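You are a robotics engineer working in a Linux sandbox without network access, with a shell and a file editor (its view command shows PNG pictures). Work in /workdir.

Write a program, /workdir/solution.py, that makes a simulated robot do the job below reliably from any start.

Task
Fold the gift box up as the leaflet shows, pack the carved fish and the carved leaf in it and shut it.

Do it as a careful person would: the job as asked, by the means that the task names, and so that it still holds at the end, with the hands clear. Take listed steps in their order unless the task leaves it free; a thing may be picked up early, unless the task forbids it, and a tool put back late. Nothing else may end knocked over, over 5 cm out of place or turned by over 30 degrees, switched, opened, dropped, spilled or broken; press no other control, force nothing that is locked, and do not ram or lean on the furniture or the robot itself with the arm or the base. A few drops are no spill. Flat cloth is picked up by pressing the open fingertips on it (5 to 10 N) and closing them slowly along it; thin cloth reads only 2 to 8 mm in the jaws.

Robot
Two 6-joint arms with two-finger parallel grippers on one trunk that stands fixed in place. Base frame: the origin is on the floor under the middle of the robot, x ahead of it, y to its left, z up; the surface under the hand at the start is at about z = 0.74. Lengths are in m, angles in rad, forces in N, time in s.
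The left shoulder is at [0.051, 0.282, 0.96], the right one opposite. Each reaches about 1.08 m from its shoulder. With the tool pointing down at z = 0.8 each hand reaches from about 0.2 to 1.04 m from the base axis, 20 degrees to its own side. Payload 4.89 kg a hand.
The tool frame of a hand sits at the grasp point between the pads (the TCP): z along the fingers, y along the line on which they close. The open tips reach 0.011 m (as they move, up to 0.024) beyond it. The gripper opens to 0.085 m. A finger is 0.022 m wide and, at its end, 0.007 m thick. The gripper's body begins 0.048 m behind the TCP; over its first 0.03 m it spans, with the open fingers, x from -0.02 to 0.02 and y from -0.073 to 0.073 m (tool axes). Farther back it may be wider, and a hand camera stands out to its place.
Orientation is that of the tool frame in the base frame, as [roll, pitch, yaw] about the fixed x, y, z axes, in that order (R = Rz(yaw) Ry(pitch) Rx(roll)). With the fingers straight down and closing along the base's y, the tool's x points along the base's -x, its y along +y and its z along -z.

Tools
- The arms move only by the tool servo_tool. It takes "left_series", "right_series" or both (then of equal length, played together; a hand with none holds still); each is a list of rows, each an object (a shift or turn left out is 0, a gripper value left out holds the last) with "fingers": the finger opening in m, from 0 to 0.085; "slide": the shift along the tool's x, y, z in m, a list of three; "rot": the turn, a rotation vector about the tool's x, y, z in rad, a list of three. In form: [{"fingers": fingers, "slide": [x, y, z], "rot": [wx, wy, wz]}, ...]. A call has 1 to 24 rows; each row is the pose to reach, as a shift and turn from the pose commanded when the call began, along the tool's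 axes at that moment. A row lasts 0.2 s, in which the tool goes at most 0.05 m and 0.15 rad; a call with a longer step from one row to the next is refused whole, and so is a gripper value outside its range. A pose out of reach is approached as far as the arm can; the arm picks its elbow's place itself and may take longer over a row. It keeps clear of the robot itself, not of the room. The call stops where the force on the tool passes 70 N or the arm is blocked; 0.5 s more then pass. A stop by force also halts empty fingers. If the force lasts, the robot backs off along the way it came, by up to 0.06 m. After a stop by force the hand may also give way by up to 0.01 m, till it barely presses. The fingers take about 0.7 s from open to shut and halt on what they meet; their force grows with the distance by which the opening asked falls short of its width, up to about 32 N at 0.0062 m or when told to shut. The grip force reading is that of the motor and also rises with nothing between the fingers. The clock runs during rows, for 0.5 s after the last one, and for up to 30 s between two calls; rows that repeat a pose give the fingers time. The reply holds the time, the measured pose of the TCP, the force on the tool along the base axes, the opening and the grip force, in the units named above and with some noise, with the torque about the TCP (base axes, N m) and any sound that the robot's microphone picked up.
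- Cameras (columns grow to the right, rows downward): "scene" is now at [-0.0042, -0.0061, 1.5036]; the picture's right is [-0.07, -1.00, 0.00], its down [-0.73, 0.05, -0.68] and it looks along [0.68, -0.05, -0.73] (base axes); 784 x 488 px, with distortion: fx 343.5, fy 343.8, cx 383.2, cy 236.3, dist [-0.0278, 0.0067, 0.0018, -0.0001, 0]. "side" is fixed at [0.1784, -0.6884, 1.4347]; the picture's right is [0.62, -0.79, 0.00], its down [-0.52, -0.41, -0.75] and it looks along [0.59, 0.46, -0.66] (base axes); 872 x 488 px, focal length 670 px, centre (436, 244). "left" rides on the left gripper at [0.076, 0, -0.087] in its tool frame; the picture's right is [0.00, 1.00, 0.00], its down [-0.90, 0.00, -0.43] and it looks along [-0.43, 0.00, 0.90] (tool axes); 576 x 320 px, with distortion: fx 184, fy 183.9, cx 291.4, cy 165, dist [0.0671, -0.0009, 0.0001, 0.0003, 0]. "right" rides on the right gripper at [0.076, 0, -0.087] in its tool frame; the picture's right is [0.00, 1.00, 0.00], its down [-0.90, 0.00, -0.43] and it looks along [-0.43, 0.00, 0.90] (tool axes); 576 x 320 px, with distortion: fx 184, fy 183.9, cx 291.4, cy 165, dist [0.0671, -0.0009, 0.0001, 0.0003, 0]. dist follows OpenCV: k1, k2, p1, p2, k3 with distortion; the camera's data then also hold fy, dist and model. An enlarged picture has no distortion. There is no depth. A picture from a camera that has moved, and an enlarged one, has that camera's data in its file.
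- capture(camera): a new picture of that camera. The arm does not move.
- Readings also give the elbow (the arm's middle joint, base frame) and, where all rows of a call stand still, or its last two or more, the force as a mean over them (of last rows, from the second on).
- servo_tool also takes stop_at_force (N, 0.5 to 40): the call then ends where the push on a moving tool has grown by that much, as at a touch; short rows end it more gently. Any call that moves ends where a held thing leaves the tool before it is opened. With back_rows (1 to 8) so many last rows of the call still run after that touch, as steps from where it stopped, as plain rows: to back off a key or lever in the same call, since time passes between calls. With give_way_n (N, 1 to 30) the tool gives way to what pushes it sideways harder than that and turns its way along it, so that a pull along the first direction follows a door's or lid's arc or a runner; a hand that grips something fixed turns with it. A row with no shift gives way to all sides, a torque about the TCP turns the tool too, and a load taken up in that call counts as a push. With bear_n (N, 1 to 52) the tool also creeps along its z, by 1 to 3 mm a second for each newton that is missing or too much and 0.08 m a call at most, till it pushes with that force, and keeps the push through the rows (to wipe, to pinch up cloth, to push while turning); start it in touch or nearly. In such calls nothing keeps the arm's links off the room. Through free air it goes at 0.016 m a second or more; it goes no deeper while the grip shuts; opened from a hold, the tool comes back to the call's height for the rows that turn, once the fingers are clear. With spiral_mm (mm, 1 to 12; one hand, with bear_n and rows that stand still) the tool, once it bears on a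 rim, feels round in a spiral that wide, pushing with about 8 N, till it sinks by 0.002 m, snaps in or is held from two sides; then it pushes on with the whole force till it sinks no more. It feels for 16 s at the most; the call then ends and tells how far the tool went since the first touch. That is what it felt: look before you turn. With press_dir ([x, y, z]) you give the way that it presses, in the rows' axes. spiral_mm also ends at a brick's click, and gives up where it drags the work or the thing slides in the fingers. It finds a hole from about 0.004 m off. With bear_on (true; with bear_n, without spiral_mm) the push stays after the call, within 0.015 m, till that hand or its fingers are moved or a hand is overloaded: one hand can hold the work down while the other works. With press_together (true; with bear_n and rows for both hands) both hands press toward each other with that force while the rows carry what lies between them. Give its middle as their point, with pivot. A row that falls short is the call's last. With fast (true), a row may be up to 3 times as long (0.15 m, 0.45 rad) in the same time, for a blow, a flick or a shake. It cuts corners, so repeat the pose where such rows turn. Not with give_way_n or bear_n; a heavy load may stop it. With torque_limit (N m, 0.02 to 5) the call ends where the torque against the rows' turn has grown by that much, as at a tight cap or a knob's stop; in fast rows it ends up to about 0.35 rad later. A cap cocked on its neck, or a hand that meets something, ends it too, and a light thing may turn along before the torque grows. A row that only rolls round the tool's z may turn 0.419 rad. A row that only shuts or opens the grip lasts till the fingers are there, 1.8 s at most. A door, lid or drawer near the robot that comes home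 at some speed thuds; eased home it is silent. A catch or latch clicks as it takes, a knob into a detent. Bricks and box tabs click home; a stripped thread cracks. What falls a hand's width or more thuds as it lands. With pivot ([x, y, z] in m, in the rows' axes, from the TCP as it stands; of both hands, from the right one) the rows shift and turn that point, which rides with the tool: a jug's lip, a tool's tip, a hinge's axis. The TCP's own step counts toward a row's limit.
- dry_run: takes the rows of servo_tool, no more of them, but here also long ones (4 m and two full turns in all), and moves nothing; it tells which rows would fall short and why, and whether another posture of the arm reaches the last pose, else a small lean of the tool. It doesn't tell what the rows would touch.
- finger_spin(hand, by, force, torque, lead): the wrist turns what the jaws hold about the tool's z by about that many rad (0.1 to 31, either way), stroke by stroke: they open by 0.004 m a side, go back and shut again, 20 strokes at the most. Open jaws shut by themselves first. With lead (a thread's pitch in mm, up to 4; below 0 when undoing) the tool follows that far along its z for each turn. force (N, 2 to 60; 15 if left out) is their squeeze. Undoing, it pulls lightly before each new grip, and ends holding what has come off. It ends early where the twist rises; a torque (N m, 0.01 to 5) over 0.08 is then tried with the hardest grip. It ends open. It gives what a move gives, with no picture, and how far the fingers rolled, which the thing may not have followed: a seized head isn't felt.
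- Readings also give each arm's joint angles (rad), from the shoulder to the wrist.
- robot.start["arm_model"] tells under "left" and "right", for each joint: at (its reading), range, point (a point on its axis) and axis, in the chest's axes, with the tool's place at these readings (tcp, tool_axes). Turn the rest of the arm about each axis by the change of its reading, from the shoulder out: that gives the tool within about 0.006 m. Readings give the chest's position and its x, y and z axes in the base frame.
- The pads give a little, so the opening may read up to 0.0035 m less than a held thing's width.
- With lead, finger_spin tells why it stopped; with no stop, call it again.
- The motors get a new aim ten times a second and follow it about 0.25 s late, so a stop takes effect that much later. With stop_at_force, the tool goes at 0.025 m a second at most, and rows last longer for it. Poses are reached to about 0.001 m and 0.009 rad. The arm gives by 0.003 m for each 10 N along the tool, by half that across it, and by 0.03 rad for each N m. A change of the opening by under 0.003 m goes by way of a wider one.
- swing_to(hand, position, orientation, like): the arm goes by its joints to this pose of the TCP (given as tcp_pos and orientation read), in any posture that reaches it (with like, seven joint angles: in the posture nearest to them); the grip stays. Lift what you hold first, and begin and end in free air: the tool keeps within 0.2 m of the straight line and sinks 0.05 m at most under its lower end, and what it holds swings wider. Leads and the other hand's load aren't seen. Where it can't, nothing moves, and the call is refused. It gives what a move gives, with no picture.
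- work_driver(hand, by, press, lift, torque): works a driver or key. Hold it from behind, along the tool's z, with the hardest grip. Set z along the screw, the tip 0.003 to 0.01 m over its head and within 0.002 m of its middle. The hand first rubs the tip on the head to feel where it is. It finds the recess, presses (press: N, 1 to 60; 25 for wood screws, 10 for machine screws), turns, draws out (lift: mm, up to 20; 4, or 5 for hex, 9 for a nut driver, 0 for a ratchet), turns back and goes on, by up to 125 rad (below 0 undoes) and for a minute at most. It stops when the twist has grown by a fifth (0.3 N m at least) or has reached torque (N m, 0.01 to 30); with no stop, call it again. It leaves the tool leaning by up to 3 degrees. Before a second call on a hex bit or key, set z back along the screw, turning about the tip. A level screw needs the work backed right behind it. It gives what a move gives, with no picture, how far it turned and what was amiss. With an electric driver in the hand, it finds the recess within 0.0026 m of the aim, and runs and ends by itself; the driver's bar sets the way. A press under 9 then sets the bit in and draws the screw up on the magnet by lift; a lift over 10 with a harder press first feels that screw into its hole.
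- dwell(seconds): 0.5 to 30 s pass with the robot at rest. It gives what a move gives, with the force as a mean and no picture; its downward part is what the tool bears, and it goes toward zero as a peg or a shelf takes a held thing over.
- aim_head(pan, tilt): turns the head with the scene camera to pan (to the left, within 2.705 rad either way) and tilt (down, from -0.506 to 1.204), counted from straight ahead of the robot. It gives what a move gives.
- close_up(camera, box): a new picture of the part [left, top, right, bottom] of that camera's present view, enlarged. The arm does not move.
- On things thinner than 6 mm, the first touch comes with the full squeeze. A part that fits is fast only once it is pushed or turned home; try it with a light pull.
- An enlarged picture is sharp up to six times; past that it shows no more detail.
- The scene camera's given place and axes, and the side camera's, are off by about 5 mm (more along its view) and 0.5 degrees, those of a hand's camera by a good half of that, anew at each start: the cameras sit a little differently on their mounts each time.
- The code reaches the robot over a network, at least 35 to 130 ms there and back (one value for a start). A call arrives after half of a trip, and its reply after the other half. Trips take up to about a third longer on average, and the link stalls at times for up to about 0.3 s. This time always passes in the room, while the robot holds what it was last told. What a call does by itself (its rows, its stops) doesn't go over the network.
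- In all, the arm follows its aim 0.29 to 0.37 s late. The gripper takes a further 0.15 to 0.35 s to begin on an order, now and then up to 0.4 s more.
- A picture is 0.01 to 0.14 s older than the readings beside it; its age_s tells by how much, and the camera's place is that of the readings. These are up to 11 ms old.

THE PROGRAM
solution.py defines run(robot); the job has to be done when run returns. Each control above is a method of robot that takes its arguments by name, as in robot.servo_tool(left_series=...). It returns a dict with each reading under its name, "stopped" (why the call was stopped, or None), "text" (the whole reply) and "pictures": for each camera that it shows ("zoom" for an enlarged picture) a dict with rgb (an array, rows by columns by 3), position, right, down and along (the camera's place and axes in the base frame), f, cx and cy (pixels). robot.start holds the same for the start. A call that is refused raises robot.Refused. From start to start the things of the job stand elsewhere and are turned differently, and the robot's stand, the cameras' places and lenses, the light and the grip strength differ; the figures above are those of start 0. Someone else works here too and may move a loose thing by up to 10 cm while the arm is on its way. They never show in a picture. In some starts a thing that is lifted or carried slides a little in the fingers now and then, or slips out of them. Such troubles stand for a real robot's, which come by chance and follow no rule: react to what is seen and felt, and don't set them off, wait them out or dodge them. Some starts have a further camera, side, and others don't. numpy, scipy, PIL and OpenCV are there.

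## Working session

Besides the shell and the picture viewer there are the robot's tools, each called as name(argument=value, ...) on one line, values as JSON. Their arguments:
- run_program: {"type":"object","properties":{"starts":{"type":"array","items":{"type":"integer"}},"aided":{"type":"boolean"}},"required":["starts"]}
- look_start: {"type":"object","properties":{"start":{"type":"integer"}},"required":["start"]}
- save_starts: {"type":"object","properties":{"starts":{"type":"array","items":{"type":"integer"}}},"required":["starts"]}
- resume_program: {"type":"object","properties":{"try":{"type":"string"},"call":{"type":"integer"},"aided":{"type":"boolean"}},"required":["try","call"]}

Start 0 reads:
t: 0.0
left_tcp_pos: [0.5555, 0.2518, 1.0236]
left_orientation: [3.141, 0.0, -3.14]
left_wrist_force: [-0.2, 0.3, 0.0]
left_ft_torque: [-0.03, -0.01, -0.02]
left_finger_gap: 0.0851
left_finger_force: 0.1
left_joint angles: [0.068, 0.075, 0.0, 1.801, 1.878, 1.571, 0.07]
left_elbow: [0.091, 0.4109, 1.3832]
right_tcp_pos: [0.6936, -0.3271, 0.9871]
right_orientation: [3.142, 0.0, -3.142]
right_wrist_force: [-0.1, -0.4, 0.7]
right_ft_torque: [-0.03, -0.06, 0.02]
right_finger_gap: 0.0852
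right_finger_force: 0.0
right_joint angles: [-0.066, 0.374, 0.0, 1.527, 1.901, 1.571, -0.066]
right_elbow: [0.2158, -0.4205, 1.3558]
chest position: [-0.0001, -0.0, 0.9601]
chest axes: [[1.0, 0.0004, 0.0], [-0.0004, 1.0, 0.0], [0.0, 0.0, 1.0]]
head pan, tilt: [-0.075, 0.82]
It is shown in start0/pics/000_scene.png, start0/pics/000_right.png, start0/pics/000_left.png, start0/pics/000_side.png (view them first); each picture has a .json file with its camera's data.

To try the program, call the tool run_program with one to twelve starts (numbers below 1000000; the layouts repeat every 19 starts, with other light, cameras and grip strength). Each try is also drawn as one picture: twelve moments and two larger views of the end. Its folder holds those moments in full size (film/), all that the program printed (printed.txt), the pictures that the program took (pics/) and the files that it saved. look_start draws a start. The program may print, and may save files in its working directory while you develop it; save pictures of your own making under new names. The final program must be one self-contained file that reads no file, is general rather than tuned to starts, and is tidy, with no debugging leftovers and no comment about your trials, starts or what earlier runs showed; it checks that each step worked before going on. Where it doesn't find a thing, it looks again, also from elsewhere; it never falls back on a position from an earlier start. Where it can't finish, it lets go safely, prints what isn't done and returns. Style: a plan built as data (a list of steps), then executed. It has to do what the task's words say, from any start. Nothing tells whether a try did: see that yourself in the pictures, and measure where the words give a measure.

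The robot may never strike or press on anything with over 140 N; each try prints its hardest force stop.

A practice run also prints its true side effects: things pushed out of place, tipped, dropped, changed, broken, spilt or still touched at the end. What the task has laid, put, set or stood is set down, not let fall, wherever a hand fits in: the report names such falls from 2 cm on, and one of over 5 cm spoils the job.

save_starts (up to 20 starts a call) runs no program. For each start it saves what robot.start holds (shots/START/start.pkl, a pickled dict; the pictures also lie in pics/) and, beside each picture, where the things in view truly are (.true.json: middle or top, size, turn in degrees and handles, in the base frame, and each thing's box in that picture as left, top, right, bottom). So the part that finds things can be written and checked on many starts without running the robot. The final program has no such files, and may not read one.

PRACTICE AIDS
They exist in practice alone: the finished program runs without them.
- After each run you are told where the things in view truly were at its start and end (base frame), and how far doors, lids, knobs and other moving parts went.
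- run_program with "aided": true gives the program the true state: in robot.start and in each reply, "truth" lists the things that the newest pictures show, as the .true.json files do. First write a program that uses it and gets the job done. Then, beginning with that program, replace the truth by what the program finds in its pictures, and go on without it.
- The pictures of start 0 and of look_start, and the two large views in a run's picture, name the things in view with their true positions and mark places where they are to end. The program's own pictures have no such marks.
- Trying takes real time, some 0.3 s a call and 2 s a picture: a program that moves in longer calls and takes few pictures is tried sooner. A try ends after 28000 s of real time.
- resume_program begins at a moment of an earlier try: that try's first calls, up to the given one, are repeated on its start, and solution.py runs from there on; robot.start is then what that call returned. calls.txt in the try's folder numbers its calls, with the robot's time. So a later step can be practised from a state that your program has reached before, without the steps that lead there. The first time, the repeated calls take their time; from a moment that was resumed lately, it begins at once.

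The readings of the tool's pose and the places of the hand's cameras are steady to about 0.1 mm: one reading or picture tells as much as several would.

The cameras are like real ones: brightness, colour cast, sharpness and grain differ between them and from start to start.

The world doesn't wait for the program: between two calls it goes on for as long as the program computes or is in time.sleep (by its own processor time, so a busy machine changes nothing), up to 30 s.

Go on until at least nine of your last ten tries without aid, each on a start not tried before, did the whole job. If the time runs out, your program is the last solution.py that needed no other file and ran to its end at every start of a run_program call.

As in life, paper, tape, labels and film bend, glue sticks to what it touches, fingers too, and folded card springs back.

```bash
cd /workdir; ls -laR . | head -50; for f in start0/pics/*.json; do echo $f; cat $f; echo; done; nproc; free -g
```

```text
.:
total 16
drwxr-xr-x  4 agent agent 4096 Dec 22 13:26 .
drwxr-xr-x 22 root  root  4096 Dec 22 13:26 ..
drwxr-xr-x  2 agent agent 4096 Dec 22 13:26 pics
drwxr-xr-x  3 agent agent 4096 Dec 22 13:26 start0

./pics:
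total 8
drwxr-xr-x 2 agent agent 4096 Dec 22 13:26 .
drwxr-xr-x 4 agent agent 4096 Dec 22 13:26 ..

./start0:
total 12
drwxr-xr-x 3 agent agent 4096 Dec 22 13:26 .
drwxr-xr-x 4 agent agent 4096 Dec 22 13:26 ..
drwxr-xr-x 2 agent agent 4096 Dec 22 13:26 pics

./start0/pics:
total 1580
drwxr-xr-x 2 agent agent   4096 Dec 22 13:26 .
drwxr-xr-x 3 agent agent   4096 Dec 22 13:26 ..
-rw-r--r-- 1 agent agent    275 Jan  1  1970 000_left.json
-rw-r--r-- 1 agent agent 239595 Jan  1  1970 000_left.png
-rw-r--r-- 1 agent agent    268 Jan  1  1970 000_right.json
-rw-r--r-- 1 agent agent 261085 Jan  1  1970 000_right.png
-rw-r--r-- 1 agent agent    279 Jan  1  1970 000_scene.json
-rw-r--r-- 1 agent agent 475363 Jan  1  1970 000_scene.png
-rw-r--r-- 1 agent agent    199 Jan  1  1970 000_side.json
-rw-r--r-- 1 agent agent 609003 Jan  1  1970 000_side.png
start0/pics/000_left.json
{"position": [0.4788, 0.2511, 1.1098], "right": [-0.0001, 1.0, -0.0003], "down": [0.9027, 0.0003, 0.4302], "along": [0.4302, -0.0003, -0.9027], "f": 184.0, "cx": 291.4, "cy": 165.0, "fy": 183.9, "dist": [0.0671, -0.0009, 0.0001, 0.0003, 0], "model": "radial", "age_s": 0.023}
start0/pics/000_right.json
{"position": [0.618, -0.3276, 1.0731], "right": [0.0, 1.0, -0.0002], "down": [0.9028, 0.0, 0.4302], "along": [0.4302, -0.0001, -0.9028], "f": 184.0, "cx": 291.4, "cy": 165.0, "fy": 183.9, "dist": [0.0671, -0.0009, 0.0001, 0.0003, 0], "model": "radial", "age_s": 0.037}
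start0/pics/000_scene.json
{"position": [-0.0042, -0.0061, 1.5036], "right": [-0.074, -0.9973, 0.0], "down": [-0.7298, 0.0541, -0.6815], "along": [0.6796, -0.0504, -0.7319], "f": 343.5, "cx": 383.2, "cy": 236.3, "fy": 343.8, "dist": [-0.0278, 0.0067, 0.0018, -0.0001, 0], "model": "radial", "age_s": 0.047}
start0/pics/000_side.json
{"position": [0.1784, -0.6884, 1.4347], "right": [0.6162, -0.7876, 0.0], "down": [-0.5235, -0.4097, -0.7471], "along": [0.5883, 0.4604, -0.6648], "f": 670.4, "cx": 436.0, "cy": 244.0, "age_s": 0.029}
2
               total        used        free      shared  buff/cache   available
Mem:               3           0           3           0           0           3
Swap:              0           0           0
```

View /workdir/start0/pics/000_scene.png

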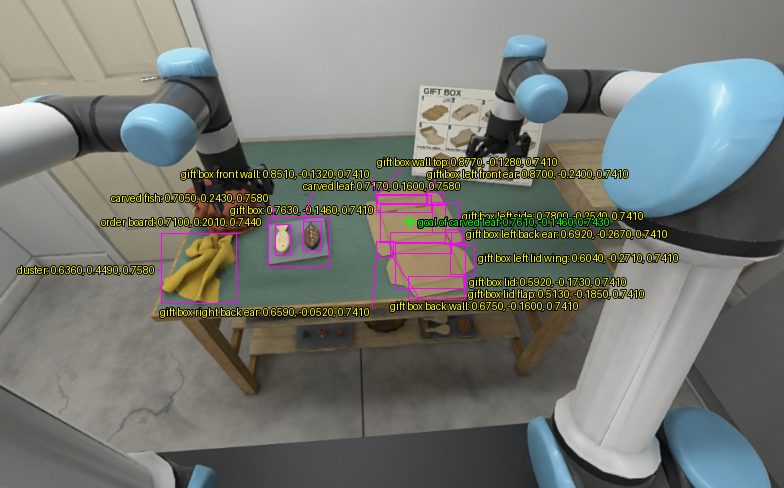

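View /workdir/start0/pics/000_right.png

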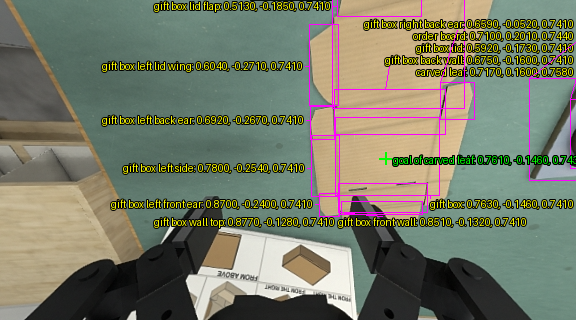

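View /workdir/start0/pics/000_left.png

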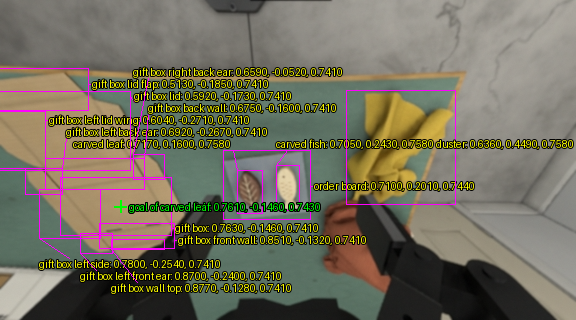

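View /workdir/start0/pics/000_side.png

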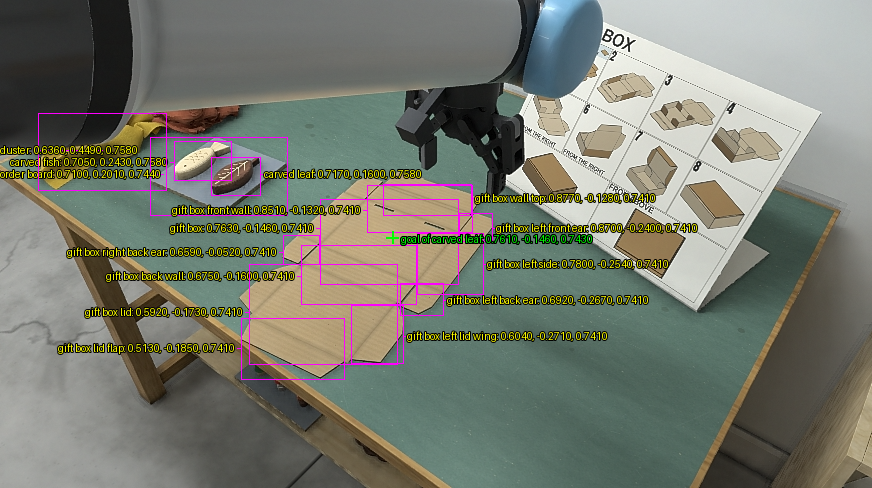

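save_starts(starts=[0,1,2,3,4,5,6,7,8,9,10,11,12,13,14,15,16,17,18])

```text
shots/0: start.pkl, pics/000_scene.true.json, pics/000_right.true.json, pics/000_left.true.json, pics/000_side.true.json
shots/1: start.pkl, pics/000_scene.true.json, pics/000_right.true.json, pics/000_left.true.json, pics/000_side.true.json
shots/2: start.pkl, pics/000_scene.true.json, pics/000_right.true.json, pics/000_left.true.json, pics/000_side.true.json
shots/3: start.pkl, pics/000_scene.true.json, pics/000_right.true.json, pics/000_left.true.json, pics/000_side.true.json
shots/4: start.pkl, pics/000_scene.true.json, pics/000_right.true.json, pics/000_left.true.json, pics/000_side.true.json
shots/5: start.pkl, pics/000_scene.true.json, pics/000_right.true.json, pics/000_left.true.json, pics/000_side.true.json
shots/6: start.pkl, pics/000_scene.true.json, pics/000_right.true.json, pics/000_left.true.json, pics/000_side.true.json
shots/7: start.pkl, pics/000_scene.true.json, pics/000_right.true.json, pics/000_left.true.json, pics/000_side.true.json
shots/8: start.pkl, pics/000_scene.true.json, pics/000_right.true.json, pics/000_left.true.json, pics/000_side.true.json
shots/9: start.pkl, pics/000_scene.true.json, pics/000_right.true.json, pics/000_left.true.json, pics/000_side.true.json
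shots/10: start.pkl, pics/000_scene.true.json, pics/000_right.true.json, pics/000_left.true.json, pics/000_side.true.json
shots/11: start.pkl, pics/000_scene.true.json, pics/000_right.true.json, pics/000_left.true.json, pics/000_side.true.json
shots/12: start.pkl, pics/000_scene.true.json, pics/000_right.true.json, pics/000_left.true.json, pics/000_side.true.json
shots/13: start.pkl, pics/000_scene.true.json, pics/000_right.true.json, pics/000_left.true.json, pics/000_side.true.json
shots/14: start.pkl, pics/000_scene.true.json, pics/000_right.true.json, pics/000_left.true.json, pics/000_side.true.json
shots/15: start.pkl, pics/000_scene.true.json, pics/000_right.true.json, pics/000_left.true.json, pics/000_side.true.json
shots/16: start.pkl, pics/000_scene.true.json, pics/000_right.true.json, pics/000_left.true.json, pics/000_side.true.json
shots/17: start.pkl, pics/000_scene.true.json, pics/000_right.true.json, pics/000_left.true.json, pics/000_side.true.json
shots/18: start.pkl, pics/000_scene.true.json, pics/000_right.true.json, pics/000_left.true.json, pics/000_side.true.json
```

```bash
cd /workdir; ls shots/0 shots/0/pics; cat shots/0/pics/000_scene.true.json; echo; python3 -c "
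import pickle
d=pickle.load(open('shots/0/start.pkl','rb'))
for k,v in d.items():
    if k=='pictures':
        for c,p in v.items(): print(c,{a:(b if a!='rgb' else b.shape) for a,b in p.items()})
    else: print(k,':',v)
"; python3 -V; pip list 2>/dev/null
```

```text
shots/0:
pics
start.pkl

shots/0/pics:
000_left.json
000_left.png
000_left.true.json
000_right.json
000_right.png
000_right.true.json
000_scene.json
000_scene.png
000_scene.true.json
000_side.json
000_side.png
000_side.true.json
{"time_s": 0.0, "things": [{"name": "gift box", "centre": [0.763, -0.146, 0.741], "size": [0.173, 0.133, 0.003], "yaw": 99.0, "tilt": 0, "foot_top_z": [0.74, 0.743], "box": [380, 204, 445, 242]}, {"name": "carved fish", "centre": [0.705, 0.243, 0.758], "size": [0.11, 0.041, 0.019], "yaw": -173.0, "tilt": 0, "foot_top_z": [0.749, 0.768], "box": [275, 224, 290, 255]}, {"name": "gift box inside", "top": [0.761, -0.146, 0.743], "size": [0.146, 0.096], "yaw": 99.0}, {"name": "carved leaf", "centre": [0.717, 0.16, 0.758], "size": [0.109, 0.05, 0.018], "yaw": -173.0, "tilt": 0, "foot_top_z": [0.749, 0.767], "box": [303, 221, 321, 250]}, {"name": "gift box left back ear", "centre": [0.692, -0.267, 0.741], "handles": [[0.672, -0.261, 0.741]], "moves": "turns", "axis": [-0.15, 0.99, 0.0], "pivot": [0.717, -0.264, 0.741], "now": 0.0, "shut_open": [90.0, 0.0], "box": [445, 229, 462, 244]}, {"name": "gift box left lid wing", "centre": [0.604, -0.271, 0.741], "handles": [[0.596, -0.284, 0.741]], "moves": "turns", "axis": [-0.99, -0.15, 0.0], "pivot": [0.604, -0.254, 0.741], "now": 0.0, "shut_open": [90.0, 0.0], "box": [450, 245, 474, 274]}, {"name": "gift box left side", "centre": [0.78, -0.254, 0.741], "moves": "turns", "axis": [-0.99, -0.15, 0.0], "pivot": [0.776, -0.231, 0.741], "now": 0.0,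 "shut_open": [90.0, 0.0], "box": [432, 202, 458, 232]}, {"name": "gift box back wall", "centre": [0.675, -0.16, 0.741], "moves": "turns", "axis": [-0.15, 0.99, 0.0], "pivot": [0.697, -0.156, 0.741], "now": -0.0, "shut_open": [90.0, 0.0], "box": [390, 232, 451, 253]}, {"name": "gift box lid", "centre": [0.592, -0.173, 0.741], "moves": "turns", "axis": [-0.15, 0.99, 0.0], "pivot": [0.653, -0.163, 0.741], "now": -0.0, "shut_open": [90.0, 0.0], "box": [395, 243, 465, 288]}, {"name": "gift box left front ear", "centre": [0.87, -0.24, 0.741], "handles": [[0.891, -0.227, 0.741]], "moves": "turns", "axis": [0.15, -0.99, 0.0], "pivot": [0.842, -0.245, 0.741], "now": -0.0, "shut_open": [90.0, 0.0], "box": [427, 192, 443, 205]}, {"name": "order board", "centre": [0.71, 0.201, 0.744], "size": [0.16, 0.17, 0.009], "yaw": -173.0, "tilt": 0, "foot_top_z": [0.74, 0.749], "box": [268, 217, 329, 266]}, {"name": "gift box lid flap", "centre": [0.513, -0.185, 0.741], "handles": [[0.503, -0.187, 0.741]], "moves": "turns", "axis": [-0.15, 0.99, 0.0], "pivot": [0.531, -0.182, 0.741], "now": 0.0, "shut_open": [90.0, 0.0], "box": [408, 276, 464, 299]}, {"name": "duster", "centre": [0.636, 0.449, 0.758], "corners": [[0.51, 0.388, 0.741], [0.738, 0.393, 0.753], [0.713, 0.52, 0.741], [0.55, 0.54, 0.754]], "top_z": 0.801, "own_corners": [[0.697, 0.512, 0.741], [0.738, 0.393, 0.753], [0.51, 0.388, 0.741], [0.594, 0.556, 0.741]], "lies_open": 0.34, "box": [161, 233, 236, 303]}, {"name": "gift box front wall", "centre": [0.851, -0.132, 0.741], "moves": "turns", "axis": [0.15, -0.99, 0.0], "pivot": [0.829, -0.136, 0.741], "now": -0.0, "shut_open": [90.0, 0.0], "box": [376, 195, 431, 212]}, {"name": "gift box wall top", "centre": [0.877, -0.128, 0.741], "moves": "turns", "axis": [0.15, -0.99, 0.0], "pivot":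 [0.873, -0.129, 0.741], "now": -0.0, "shut_open": [90.0, 0.0], "box": [377, 194, 426, 203]}, {"name": "gift box right back ear", "centre": [0.659, -0.052, 0.741], "handles": [[0.641, -0.059, 0.741]], "moves": "turns", "axis": [-0.15, 0.99, 0.0], "pivot": [0.684, -0.047, 0.741], "now": 0.0, "shut_open": [90.0, 0.0], "box": [376, 241, 393, 257]}]}
stopped : None
text : t: 0.0
left_tcp_pos: [0.5555, 0.2518, 1.0236]
left_orientation: [3.141, 0.0, -3.14]
left_wrist_force: [-0.2, 0.3, 0.0]
left_ft_torque: [-0.03, -0.01, -0.02]
left_finger_gap: 0.0851
left_finger_force: 0.1
left_joint angles: [0.068, 0.075, 0.0, 1.801, 1.878, 1.571, 0.07]
left_elbow: [0.091, 0.4109, 1.3832]
right_tcp_pos: [0.6936, -0.3271, 0.9871]
right_orientation: [3.142, 0.0, -3.142]
right_wrist_force: [-0.1, -0.4, 0.7]
right_ft_torque: [-0.03, -0.06, 0.02]
right_finger_gap: 0.0852
right_finger_force: 0.0
right_joint angles: [-0.066, 0.374, 0.0, 1.527, 1.901, 1.571, -0.066]
right_elbow: [0.2158, -0.4205, 1.3558]
chest position: [-0.0001, -0.0, 0.9601]
chest axes: [[1.0, 0.0004, 0.0], [-0.0004, 1.0, 0.0], [0.0, 0.0, 1.0]]
head pan, tilt: [-0.075, 0.82]
t : 0.0
left_tcp_pos : [0.5555, 0.2518, 1.0236]
left_orientation : [3.141, 0.0, -3.14]
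left_wrist_force : [-0.2, 0.3, 0.0]
left_ft_torque : [-0.03, -0.01, -0.02]
left_finger_gap : 0.0851
left_finger_force : 0.1
left_joint angles : [0.068, 0.075, 0.0, 1.801, 1.878, 1.571, 0.07]
left_elbow : [0.091, 0.4109, 1.3832]
right_tcp_pos : [0.6936, -0.3271, 0.9871]
right_orientation : [3.142, 0.0, -3.142]
right_wrist_force : [-0.1, -0.4, 0.7]
right_ft_torque : [-0.03, -0.06, 0.02]
right_finger_gap : 0.0852
right_finger_force : 0.0
right_joint angles : [-0.066, 0.374, 0.0, 1.527, 1.901, 1.571, -0.066]
right_elbow : [0.2158, -0.4205, 1.3558]
chest position : [-0.0001, -0.0, 0.9601]
chest axes : [[1.0, 0.0004, 0.0], [-0.0004, 1.0, 0.0], [0.0, 0.0, 1.0]]
head pan, tilt : [-0.075, 0.82]
scene {'position': array([-0.0042, -0.0061,  1.5036]), 'right': array([-0.074 , -0.9973,  0.    ]), 'down': array([-0.7298,  0.0541, -0.6815]), 'along': array([ 0.6796, -0.0504, -0.7319]), 'f': 343.5, 'cx': 383.2, 'cy': 236.3, 'fy': 343.8, 'dist': array([-0.0278,  0.0067,  0.0018, -0.0001,  0.    ]), 'model': 'radial', 'age_s': 0.047, 'rgb': (488, 784, 3)}
right {'position': array([ 0.618 , -0.3276,  1.0731]), 'right': array([ 0.e+00,  1.e+00, -2.e-04]), 'down': array([0.9028, 0.    , 0.4302]), 'along': array([ 4.302e-01, -1.000e-04, -9.028e-01]), 'f': 184.0, 'cx': 291.4, 'cy': 165.0, 'fy': 183.9, 'dist': array([ 0.0671, -0.0009,  0.0001,  0.0003,  0.    ]), 'model': 'radial', 'age_s': 0.037, 'rgb': (320, 576, 3)}
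left {'position': array([0.4788, 0.2511, 1.1098]), 'right': array([-1.e-04,  1.e+00, -3.e-04]), 'down': array([9.027e-01, 3.000e-04, 4.302e-01]), 'along': array([ 4.302e-01, -3.000e-04, -9.027e-01]), 'f': 184.0, 'cx': 291.4, 'cy': 165.0, 'fy': 183.9, 'dist': array([ 0.0671, -0.0009,  0.0001,  0.0003,  0.    ]), 'model': 'radial', 'age_s': 0.023, 'rgb': (320, 576, 3)}
side {'position': array([ 0.1784, -0.6884,  1.4347]), 'right': array([ 0.6162, -0.7876,  0.    ]), 'down': array([-0.5235, -0.4097, -0.7471]), 'along': array([ 0.5883,  0.4604, -0.6648]), 'f': 670.4, 'cx': 436.0, 'cy': 244.0, 'age_s': 0.029, 'rgb': (488, 872, 3)}
arm_model : {'left': {'at': [0.06842, 0.07575, 0.0, 1.80135, 1.87745, 1.57045, 0.06912], 'range': [[-2.96706, 2.96706], [-1.65806, 1.95477], [0.0, 0.0], [0.03491, 2.86234], [-1.15192, 4.76475], [-2.96706, 2.96706], [-3.05433, 3.05433]], 'point': [[0.06, 0.42, 0.0], [0.0506, 0.2823, 0.0], [0.0506, 0.2823, 0.0], [0.0916, 0.4108, 0.4238], [0.4645, 0.3852, 0.3056], [0.4558, 0.2585, 0.3056], [0.5556, 0.2517, 0.2056]], 'axis': [[0.0, 0.0, -1.0], [0.0684, 0.9977, 0.0], [0.0, 0.0, 0.0], [0.0684, 0.9977, 0.0], [-0.0684, -0.9977, 0.0], [0.9977, -0.0684, 0.0004], [-0.0004, 0.0003, 1.0]], 'slides': [False, False, False, False, False, False, False], 'tcp': [0.5557, 0.2516, 0.0636], 'tool_axes': [[-1.0, -0.0006, -0.0004], [-0.0006, 1.0, -0.0003], [0.0004, -0.0003, -1.0]]}, 'right': {'at': [-0.06562, 0.37333, 0.0, 1.52646, 1.89997, 1.57097, -0.06615], 'range': [[-2.96706, 2.96706], [-1.65806, 1.95477], [0.0, 0.0], [0.03491, 2.86234], [-1.15192, 4.76475], [-2.96706, 2.96706], [-3.05433, 3.05433]], 'point': [[0.06, -0.42, 0.0], [0.0691, -0.2823, 0.0], [0.0691, -0.2823, 0.0], [0.2151, -0.4232, 0.3957], [0.5853, -0.4475, 0.269], [0.5936, -0.3208, 0.269], [0.6934, -0.3274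, 0.1691]], 'axis': [[0.0, 0.0, 1.0], [0.0657, 0.9978, 0.0], [0.0, 0.0, 0.0], [0.0657, 0.9978, 0.0], [-0.0657, -0.9978, 0.0], [-0.9978, 0.0657, -0.0001], [0.0001, -0.0002, -1.0]], 'slides': [False, False, False, False, False, False, False], 'tcp': [0.6934, -0.3274, 0.027], 'tool_axes': [[-1.0, -0.0005, -0.0001], [-0.0005, 1.0, -0.0002], [0.0001, -0.0002, -1.0]]}}
Python 3.13.15
```

```bash
cd /workdir; cat > tr.py <<'E'
import json,glob,pickle
def things(s):
    T={}
    for f in sorted(glob.glob(f'shots/{s}/pics/*.true.json')):
        for t in json.load(open(f))['things']:
            t=dict(t); t.pop('box',None); T[t['name']]=t
    return T
if __name__=='__main__':
    for n,t in sorted(things(0).items()): print(t)
    for s in range(19):
        T=things(s); d=pickle.load(open(f'shots/{s}/start.pkl','rb'))
        print('---',s,list(d['pictures']),d['left_tcp_pos'],d['right_tcp_pos'],d['chest position'],d['head pan, tilt'])
        for n,t in sorted(T.items()):
            if n.startswith('gift box ') and n!='gift box inside' and n!='gift box lid':continue
            print('  ',n,t.get('centre',t.get('top')),t.get('size'),t.get('yaw'),t.get('foot_top_z'))
E
python3 tr.py; python3 -c "
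import numpy,scipy,cv2,PIL;print(numpy.__version__,scipy.__version__,cv2.__version__,PIL.__version__)
import importlib
for m in ['mujoco','matplotlib','torch','skimage','numba','sklearn']:
    try: importlib.import_module(m);print(m,'ok')
    except Exception as e: print(m,'no')
"; which gcc g++ cc
```

```text
{'name': 'carved fish', 'centre': [0.705, 0.243, 0.758], 'size': [0.11, 0.041, 0.019], 'yaw': -173.0, 'tilt': 0, 'foot_top_z': [0.749, 0.768]}
{'name': 'carved leaf', 'centre': [0.717, 0.16, 0.758], 'size': [0.109, 0.05, 0.018], 'yaw': -173.0, 'tilt': 0, 'foot_top_z': [0.749, 0.767]}
{'name': 'duster', 'centre': [0.636, 0.449, 0.758], 'corners': [[0.51, 0.388, 0.741], [0.738, 0.393, 0.753], [0.713, 0.52, 0.741], [0.55, 0.54, 0.754]], 'top_z': 0.801, 'own_corners': [[0.697, 0.512, 0.741], [0.738, 0.393, 0.753], [0.51, 0.388, 0.741], [0.594, 0.556, 0.741]], 'lies_open': 0.34}
{'name': 'gift box', 'centre': [0.763, -0.146, 0.741], 'size': [0.173, 0.133, 0.003], 'yaw': 99.0, 'tilt': 0, 'foot_top_z': [0.74, 0.743]}
{'name': 'gift box back wall', 'centre': [0.675, -0.16, 0.741], 'moves': 'turns', 'axis': [-0.15, 0.99, 0.0], 'pivot': [0.697, -0.156, 0.741], 'now': -0.0, 'shut_open': [90.0, 0.0]}
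{'name': 'gift box front wall', 'centre': [0.851, -0.132, 0.741], 'moves': 'turns', 'axis': [0.15, -0.99, 0.0], 'pivot': [0.829, -0.136, 0.741], 'now': -0.0, 'shut_open': [90.0, 0.0]}
{'name': 'gift box inside', 'top': [0.761, -0.146, 0.743], 'size': [0.146, 0.096], 'yaw': 99.0}
{'name': 'gift box left back ear', 'centre': [0.692, -0.267, 0.741], 'handles': [[0.672, -0.261, 0.741]], 'moves': 'turns', 'axis': [-0.15, 0.99, 0.0], 'pivot': [0.717, -0.264, 0.741], 'now': 0.0, 'shut_open': [90.0, 0.0]}
{'name': 'gift box left front ear', 'centre': [0.87, -0.24, 0.741], 'handles': [[0.891, -0.227, 0.741]], 'moves': 'turns', 'axis': [0.15, -0.99, 0.0], 'pivot': [0.842, -0.245, 0.741], 'now': -0.0, 'shut_open': [90.0, 0.0]}
{'name': 'gift box left lid wing', 'centre': [0.604, -0.271, 0.741], 'handles': [[0.596, -0.284, 0.741]], 'moves': 'turns', 'axis': [-0.99, -0.15, 0.0], 'pivot': [0.604, -0.254, 0.741], 'now': 0.0, 'shut_open': [90.0, 0.0]}
{'name': 'gift box left side', 'centre': [0.78, -0.254, 0.741], 'moves': 'turns', 'axis': [-0.99, -0.15, 0.0], 'pivot': [0.776, -0.231, 0.741], 'now': 0.0, 'shut_open': [90.0, 0.0]}
{'name': 'gift box lid', 'centre': [0.592, -0.173, 0.741], 'moves': 'turns', 'axis': [-0.15, 0.99, 0.0], 'pivot': [0.653, -0.163, 0.741], 'now': -0.0, 'shut_open': [90.0, 0.0]}
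{'name': 'gift box lid flap', 'centre': [0.513, -0.185, 0.741], 'handles': [[0.503, -0.187, 0.741]], 'moves': 'turns', 'axis': [-0.15, 0.99, 0.0], 'pivot': [0.531, -0.182, 0.741], 'now': 0.0, 'shut_open': [90.0, 0.0]}
{'name': 'gift box right back ear', 'centre': [0.659, -0.052, 0.741], 'handles': [[0.641, -0.059, 0.741]], 'moves': 'turns', 'axis': [-0.15, 0.99, 0.0], 'pivot': [0.684, -0.047, 0.741], 'now': 0.0, 'shut_open': [90.0, 0.0]}
{'name': 'gift box wall top', 'centre': [0.877, -0.128, 0.741], 'moves': 'turns', 'axis': [0.15, -0.99, 0.0], 'pivot': [0.873, -0.129, 0.741], 'now': -0.0, 'shut_open': [90.0, 0.0]}
{'name': 'order board', 'centre': [0.71, 0.201, 0.744], 'size': [0.16, 0.17, 0.009], 'yaw': -173.0, 'tilt': 0, 'foot_top_z': [0.74, 0.749]}
--- 0 ['scene', 'right', 'left', 'side'] [0.5555, 0.2518, 1.0236] [0.6936, -0.3271, 0.9871] [-0.0001, -0.0, 0.9601] [-0.075, 0.82]
   carved fish [0.705, 0.243, 0.758] [0.11, 0.041, 0.019] -173.0 [0.749, 0.768]
   carved leaf [0.717, 0.16, 0.758] [0.109, 0.05, 0.018] -173.0 [0.749, 0.767]
   duster [0.636, 0.449, 0.758] None None None
   gift box [0.763, -0.146, 0.741] [0.173, 0.133, 0.003] 99.0 [0.74, 0.743]
   gift box inside [0.761, -0.146, 0.743] [0.146, 0.096] 99.0 None
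   gift box lid [0.592, -0.173, 0.741] None None None
   order board [0.71, 0.201, 0.744] [0.16, 0.17, 0.009] -173.0 [0.74, 0.749]
--- 1 ['scene', 'right', 'left', 'side'] [0.5203, 0.2087, 1.0285] [0.6591, -0.2188, 1.0747] [0.0001, -0.0001, 0.9599] [0.061, 0.813]
   carved fish [0.633, 0.214, 0.758] [0.11, 0.041, 0.019] -175.0 [0.749, 0.768]
   carved leaf [0.641, 0.13, 0.758] [0.109, 0.05, 0.018] -175.0 [0.749, 0.767]
   duster [0.686, 0.349, 0.758] None None None
   gift box [0.817, -0.163, 0.741] [0.173, 0.133, 0.003] -31.0 [0.74, 0.743]
   gift box inside [0.817, -0.162, 0.743] [0.146, 0.096] -31.0 None
   order board [0.636, 0.172, 0.744] [0.16, 0.17, 0.009] -175.0 [0.74, 0.749]
--- 2 ['scene', 'right', 'left', 'side'] [0.6056, 0.1779, 1.073] [0.5253, -0.342, 0.9852] [0.0, -0.0001, 0.96] [-0.093, 0.796]
   carved fish [0.675, 0.096, 0.758] [0.11, 0.041, 0.019] -63.0 [0.749, 0.768]
   carved leaf [0.748, 0.136, 0.758] [0.109, 0.05, 0.018] -63.0 [0.749, 0.767]
   duster [0.686, 0.349, 0.758] None None None
   gift box [0.727, -0.179, 0.741] [0.173, 0.133, 0.003] -98.0 [0.74, 0.743]
   gift box inside [0.728, -0.179, 0.743] [0.146, 0.096] -98.0 None
   orange t-shirt [0.891, 0.327, 0.783] None None None
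   order board [0.712, 0.115, 0.744] [0.16, 0.17, 0.009] -63.0 [0.74, 0.749]
--- 3 ['scene', 'right', 'left', 'side'] [0.5341, 0.17, 1.0681] [0.575, -0.3684, 1.0463] [0.0, 0.0001, 0.9601] [-0.094, 0.867]
   carved fish [0.669, 0.13, 0.758] [0.11, 0.041, 0.019] 151.0 [0.749, 0.768]
   carved leaf [0.63, 0.056, 0.758] [0.109, 0.05, 0.018] 151.0 [0.749, 0.767]
   duster [0.636, 0.349, 0.758] None None None
   gift box [0.626, -0.177, 0.741] [0.173, 0.133, 0.003] -105.0 [0.74, 0.743]
   gift box inside [0.628, -0.177, 0.743] [0.146, 0.096] -105.0 None
   gift box lid [0.794, -0.22, 0.741] None None None
   order board [0.649, 0.093, 0.744] [0.16, 0.17, 0.009] 151.0 [0.74, 0.749]
--- 4 ['scene', 'right', 'left', 'side'] [0.5725, 0.1906, 1.0189] [0.5595, -0.231, 1.0686] [-0.0, 0.0, 0.9601] [-0.04, 0.838]
   carved fish [0.748, 0.141, 0.758] [0.11, 0.041, 0.019] -138.0 [0.749, 0.768]
   carved leaf [0.805, 0.079, 0.758] [0.109, 0.05, 0.018] -138.0 [0.749, 0.767]
   duster [0.586, 0.349, 0.758] None None None
   gift box [0.632, -0.169, 0.741] [0.173, 0.133, 0.003] -125.0 [0.74, 0.743]
   gift box inside [0.633, -0.17, 0.743] [0.146, 0.096] -125.0 None
   orange t-shirt [0.791, 0.327, 0.783] None None None
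   order board [0.776, 0.109, 0.744] [0.16, 0.17, 0.009] -138.0 [0.74, 0.749]
--- 5 ['scene', 'right', 'left', 'side'] [0.5321, 0.1762, 1.0562] [0.6848, -0.3226, 1.0111] [0.0, -0.0002, 0.96] [-0.016, 0.789]
   carved fish [0.797, 0.194, 0.758] [0.11, 0.041, 0.019] -149.0 [0.749, 0.768]
   carved leaf [0.842, 0.123, 0.758] [0.109, 0.05, 0.018] -149.0 [0.749, 0.767]
   gift box [0.697, -0.148, 0.741] [0.173, 0.133, 0.003] -113.0 [0.74, 0.743]
   gift box inside [0.698, -0.149, 0.743] [0.146, 0.096] -113.0 None
   gift box lid [0.856, -0.216, 0.741] None None None
--- 6 ['scene', 'right', 'left', 'side'] [0.6074, 0.2508, 1.0429] [0.6433, -0.2996, 1.073] [0.0001, -0.0, 0.96] [-0.068, 0.819]
   carved fish [0.623, 0.059, 0.758] [0.11, 0.041, 0.019] -6.0 [0.749, 0.768]
   carved leaf [0.631, 0.143, 0.758] [0.109, 0.05, 0.018] -6.0 [0.749, 0.767]
   duster [0.686, 0.349, 0.758] None None None
   gift box [0.78, -0.177, 0.741] [0.173, 0.133, 0.003] -86.0 [0.74, 0.743]
   gift box inside [0.782, -0.177, 0.743] [0.146, 0.096] -86.0 None
   orange t-shirt [0.891, 0.327, 0.783] None None None
   order board [0.628, 0.101, 0.744] [0.16, 0.17, 0.009] -6.0 [0.74, 0.749]
--- 7 ['scene', 'right', 'left', 'side'] [0.6211, 0.3899, 1.0655] [0.6552, -0.2809, 1.0219] [0.0001, 0.0, 0.9599] [0.229, 0.956]
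   carved fish [0.581, 0.277, 0.758] [0.11, 0.041, 0.019] 93.0 [0.749, 0.768]
   carved leaf [0.497, 0.271, 0.758] [0.109, 0.05, 0.018] 93.0 [0.749, 0.767]
   duster [0.586, 0.449, 0.758] None None None
   gift box [0.58, -0.108, 0.741] [0.173, 0.133, 0.003] -78.0 [0.74, 0.743]
   gift box inside [0.582, -0.107, 0.743] [0.146, 0.096] -78.0 None
   gift box lid [0.75, -0.072, 0.741] None None None
   orange t-shirt [0.791, 0.427, 0.783] None None None
   order board [0.539, 0.275, 0.744] [0.16, 0.17, 0.009] 93.0 [0.74, 0.749]
--- 8 ['scene', 'right', 'left', 'side'] [0.6054, 0.176, 1.0024] [0.5683, -0.2146, 1.0242] [0.0, -0.0002, 0.9599] [0.016, 0.787]
   carved fish [0.702, 0.144, 0.758] [0.11, 0.041, 0.019] -96.0 [0.749, 0.768]
   carved leaf [0.785, 0.136, 0.758] [0.109, 0.05, 0.018] -96.0 [0.749, 0.767]
   duster [0.686, 0.349, 0.758] None None None
   gift box [0.778, -0.133, 0.741] [0.173, 0.133, 0.003] -84.0 [0.74, 0.743]
   gift box inside [0.779, -0.132, 0.743] [0.146, 0.096] -84.0 None
   orange t-shirt [0.891, 0.327, 0.783] None None None
   order board [0.743, 0.139, 0.744] [0.16, 0.17, 0.009] -96.0 [0.74, 0.749]
--- 9 ['scene', 'right', 'left', 'side'] [0.5272, 0.1899, 0.9948] [0.5418, -0.2452, 0.981] [0.0001, 0.0, 0.9601] [0.126, 0.803]
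   carved fish [0.635, 0.179, 0.758] [0.11, 0.041, 0.019] -81.0 [0.749, 0.768]
   carved leaf [0.718, 0.194, 0.758] [0.109, 0.05, 0.018] -81.0 [0.749, 0.767]
   duster [0.686, 0.399, 0.758] None None None
   gift box [0.766, -0.091, 0.741] [0.173, 0.133, 0.003] -94.0 [0.74, 0.743]
   gift box inside [0.768, -0.091, 0.743] [0.146, 0.096] -94.0 None
   order board [0.677, 0.185, 0.744] [0.16, 0.17, 0.009] -81.0 [0.74, 0.749]
--- 10 ['scene', 'right', 'left', 'side'] [0.6515, 0.274, 0.9754] [0.544, -0.135, 1.0383] [-0.0, -0.0, 0.9599] [0.325, 0.782]
   carved fish [0.676, 0.267, 0.758] [0.11, 0.041, 0.019] 177.0 [0.749, 0.768]
   carved leaf [0.673, 0.183, 0.758] [0.109, 0.05, 0.018] 177.0 [0.749, 0.767]
   duster [0.636, 0.449, 0.758] None None None
   gift box [0.719, -0.056, 0.741] [0.173, 0.133, 0.003] -64.0 [0.74, 0.743]
   gift box inside [0.721, -0.055, 0.743] [0.146, 0.096] -64.0 None
   orange t-shirt [0.841, 0.427, 0.783] None None None
   order board [0.673, 0.225, 0.744] [0.16, 0.17, 0.009] 177.0 [0.74, 0.749]
--- 11 ['scene', 'right', 'left', 'side'] [0.5311, 0.1799, 1.0499] [0.5566, -0.3218, 1.0365] [0.0001, 0.0001, 0.9599] [0.089, 0.644]
   carved fish [0.656, 0.084, 0.758] [0.11, 0.041, 0.019] -175.0 [0.749, 0.768]
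   carved leaf [0.665, 0.0, 0.758] [0.109, 0.05, 0.018] -175.0 [0.749, 0.767]
   duster [0.636, 0.299, 0.758] None None None
   gift box [0.675, -0.217, 0.741] [0.173, 0.133, 0.003] -87.0 [0.74, 0.743]
   gift box inside [0.677, -0.217, 0.743] [0.146, 0.096] -87.0 None
   order board [0.66, 0.042, 0.744] [0.16, 0.17, 0.009] -175.0 [0.74, 0.749]
--- 12 ['scene', 'right', 'left', 'side'] [0.6803, 0.4222, 1.0605] [0.68, -0.2304, 1.0419] [0.0, 0.0001, 0.9601] [0.122, 0.853]
   carved fish [0.708, 0.32, 0.758] [0.11, 0.041, 0.019] 111.0 [0.749, 0.768]
   carved leaf [0.63, 0.288, 0.758] [0.109, 0.05, 0.018] 111.0 [0.749, 0.767]
   duster [0.686, 0.499, 0.758] None None None
   gift box [0.692, -0.074, 0.741] [0.173, 0.133, 0.003] 140.0 [0.74, 0.743]
   gift box inside [0.691, -0.075, 0.743] [0.146, 0.096] 140.0 None
   gift box lid [0.58, -0.206, 0.741] None None None
   orange t-shirt [0.891, 0.477, 0.783] None None None
   order board [0.668, 0.305, 0.744] [0.16, 0.17, 0.009] 111.0 [0.74, 0.749]
--- 13 ['scene', 'right', 'left', 'side'] [0.6538, 0.2901, 1.076] [0.698, -0.2932, 0.9877] [-0.0001, 0.0, 0.96] [0.07, 0.93]
   box leaflet [0.886, -0.507, 0.873] [0.42, 0.193, 0.265] -77.0 [0.74, 1.005]
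   carved fish [0.552, 0.091, 0.758] [0.11, 0.041, 0.019] -51.0 [0.749, 0.768]
   carved leaf [0.617, 0.145, 0.758] [0.109, 0.05, 0.018] -51.0 [0.749, 0.767]
   duster [0.586, 0.349, 0.758] None None None
   gift box [0.581, -0.143, 0.741] [0.173, 0.133, 0.003] -110.0 [0.74, 0.743]
   gift box inside [0.582, -0.144, 0.743] [0.146, 0.096] -110.0 None
   gift box lid [0.743, -0.203, 0.741] None None None
   orange t-shirt [0.791, 0.327, 0.783] None None None
--- 14 ['scene', 'right', 'left', 'side'] [0.6467, 0.2821, 1.0806] [0.5164, -0.2176, 1.0405] [0.0001, 0.0001, 0.9599] [0.279, 0.819]
   carved fish [0.605, 0.177, 0.758] [0.11, 0.041, 0.019] -19.0 [0.749, 0.768]
   carved leaf [0.631, 0.257, 0.758] [0.109, 0.05, 0.018] -19.0 [0.749, 0.767]
   duster [0.636, 0.449, 0.758] None None None
   gift box [0.628, -0.09, 0.741] [0.173, 0.133, 0.003] -87.0 [0.74, 0.743]
   gift box inside [0.63, -0.089, 0.743] [0.146, 0.096] -87.0 None
   orange t-shirt [0.841, 0.427, 0.783] None None None
   order board [0.619, 0.217, 0.744] [0.16, 0.17, 0.009] -19.0 [0.74, 0.749]
--- 15 ['scene', 'right', 'left', 'side'] [0.5456, 0.2652, 0.9753] [0.6554, -0.3622, 1.0532] [-0.0001, 0.0, 0.9599] [0.016, 0.787]
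   box leaflet [0.995, -0.485, 0.873] [0.42, 0.193, 0.265] -98.0 [0.74, 1.005]
   carved fish [0.698, 0.18, 0.758] [0.11, 0.041, 0.019] -111.0 [0.749, 0.768]
   carved leaf [0.777, 0.151, 0.758] [0.109, 0.05, 0.018] -111.0 [0.749, 0.767]
   duster [0.686, 0.399, 0.758] None None None
   gift box [0.786, -0.141, 0.741] [0.173, 0.133, 0.003] -62.0 [0.74, 0.743]
   gift box inside [0.788, -0.14, 0.743] [0.146, 0.096] -62.0 None
   orange t-shirt [0.891, 0.377, 0.783] None None None
   order board [0.737, 0.165, 0.744] [0.16, 0.17, 0.009] -111.0 [0.74, 0.749]
--- 16 ['scene', 'right', 'left', 'side'] [0.5955, 0.2297, 1.0063] [0.6805, -0.4062, 0.998] [0.0001, -0.0, 0.9603] [-0.073, 0.829]
   carved fish [0.701, 0.079, 0.758] [0.11, 0.041, 0.019] -4.0 [0.749, 0.768]
   carved leaf [0.705, 0.163, 0.758] [0.109, 0.05, 0.018] -4.0 [0.749, 0.767]
   duster [0.686, 0.399, 0.758] None None None
   gift box [0.695, -0.155, 0.741] [0.173, 0.133, 0.003] -72.0 [0.74, 0.743]
   gift box inside [0.697, -0.154, 0.743] [0.146, 0.096] -72.0 None
   order board [0.704, 0.121, 0.744] [0.16, 0.17, 0.009] -4.0 [0.74, 0.749]
--- 17 ['scene', 'right', 'left', 'side'] [0.6498, 0.3726, 0.9759] [0.5585, -0.2132, 1.0431] [0.0, -0.0, 0.96] [0.056, 0.857]
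   carved fish [0.748, 0.296, 0.758] [0.11, 0.041, 0.019] -149.0 [0.749, 0.768]
   carved leaf [0.793, 0.225, 0.758] [0.109, 0.05, 0.018] -149.0 [0.749, 0.767]
   duster [0.586, 0.499, 0.758] None None None
   gift box [0.577, -0.076, 0.741] [0.173, 0.133, 0.003] 158.0 [0.74, 0.743]
   gift box inside [0.577, -0.078, 0.743] [0.146, 0.096] 158.0 None
   gift box lid [0.514, -0.238, 0.741] None None None
   orange t-shirt [0.791, 0.477, 0.783] None None None
   order board [0.77, 0.26, 0.744] [0.16, 0.17, 0.009] -149.0 [0.74, 0.749]
--- 18 ['scene', 'right', 'left', 'side'] [0.6609, 0.342, 0.9931] [0.5465, -0.1241, 1.0618] [-0.0002, 0.0, 0.96] [0.176, 0.808]
   carved fish [0.627, 0.278, 0.758] [0.11, 0.041, 0.019] -104.0 [0.749, 0.768]
   carved leaf [0.709, 0.258, 0.758] [0.109, 0.05, 0.018] -104.0 [0.749, 0.767]
   duster [0.686, 0.499, 0.758] None None None
   gift box [0.725, 0.017, 0.741] [0.173, 0.133, 0.003] -83.0 [0.74, 0.743]
   gift box inside [0.726, 0.018, 0.743] [0.146, 0.096] -83.0 None
   orange t-shirt [0.891, 0.477, 0.783] None None None
   order board [0.668, 0.267, 0.744] [0.16, 0.17, 0.009] -104.0 [0.74, 0.749]
2.3.5 1.16.1 4.12.0 12.3.0
mujoco ok
matplotlib no
torch no
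skimage no
numba no
sklearn nowhich: no gcc in (/usr/local/sbin:/usr/local/bin:/usr/sbin:/usr/bin:/sbin:/bin)
which: no g++ in (/usr/local/sbin:/usr/local/bin:/usr/sbin:/usr/bin:/sbin:/bin)
which: no cc in (/usr/local/sbin:/usr/local/bin:/usr/sbin:/usr/bin:/sbin:/bin)
```

```bash
cd /workdir; python3 -c "
from PIL import Image
import pickle
for k in range(2):
    M=Image.new('RGB',(3*600,4*330))
    for i in range(12):
        s=k*12+i
        if s>18: break
        d=pickle.load(open(f'shots/{s}/start.pkl','rb'))
        im=Image.fromarray(d['pictures']['scene']['rgb']).crop((92,50,692,380))
        M.paste(im,((i%3)*600,(i//3)*330))
    M.save(f'pics/m{k}.png')
"
```

```text
(no output)
```

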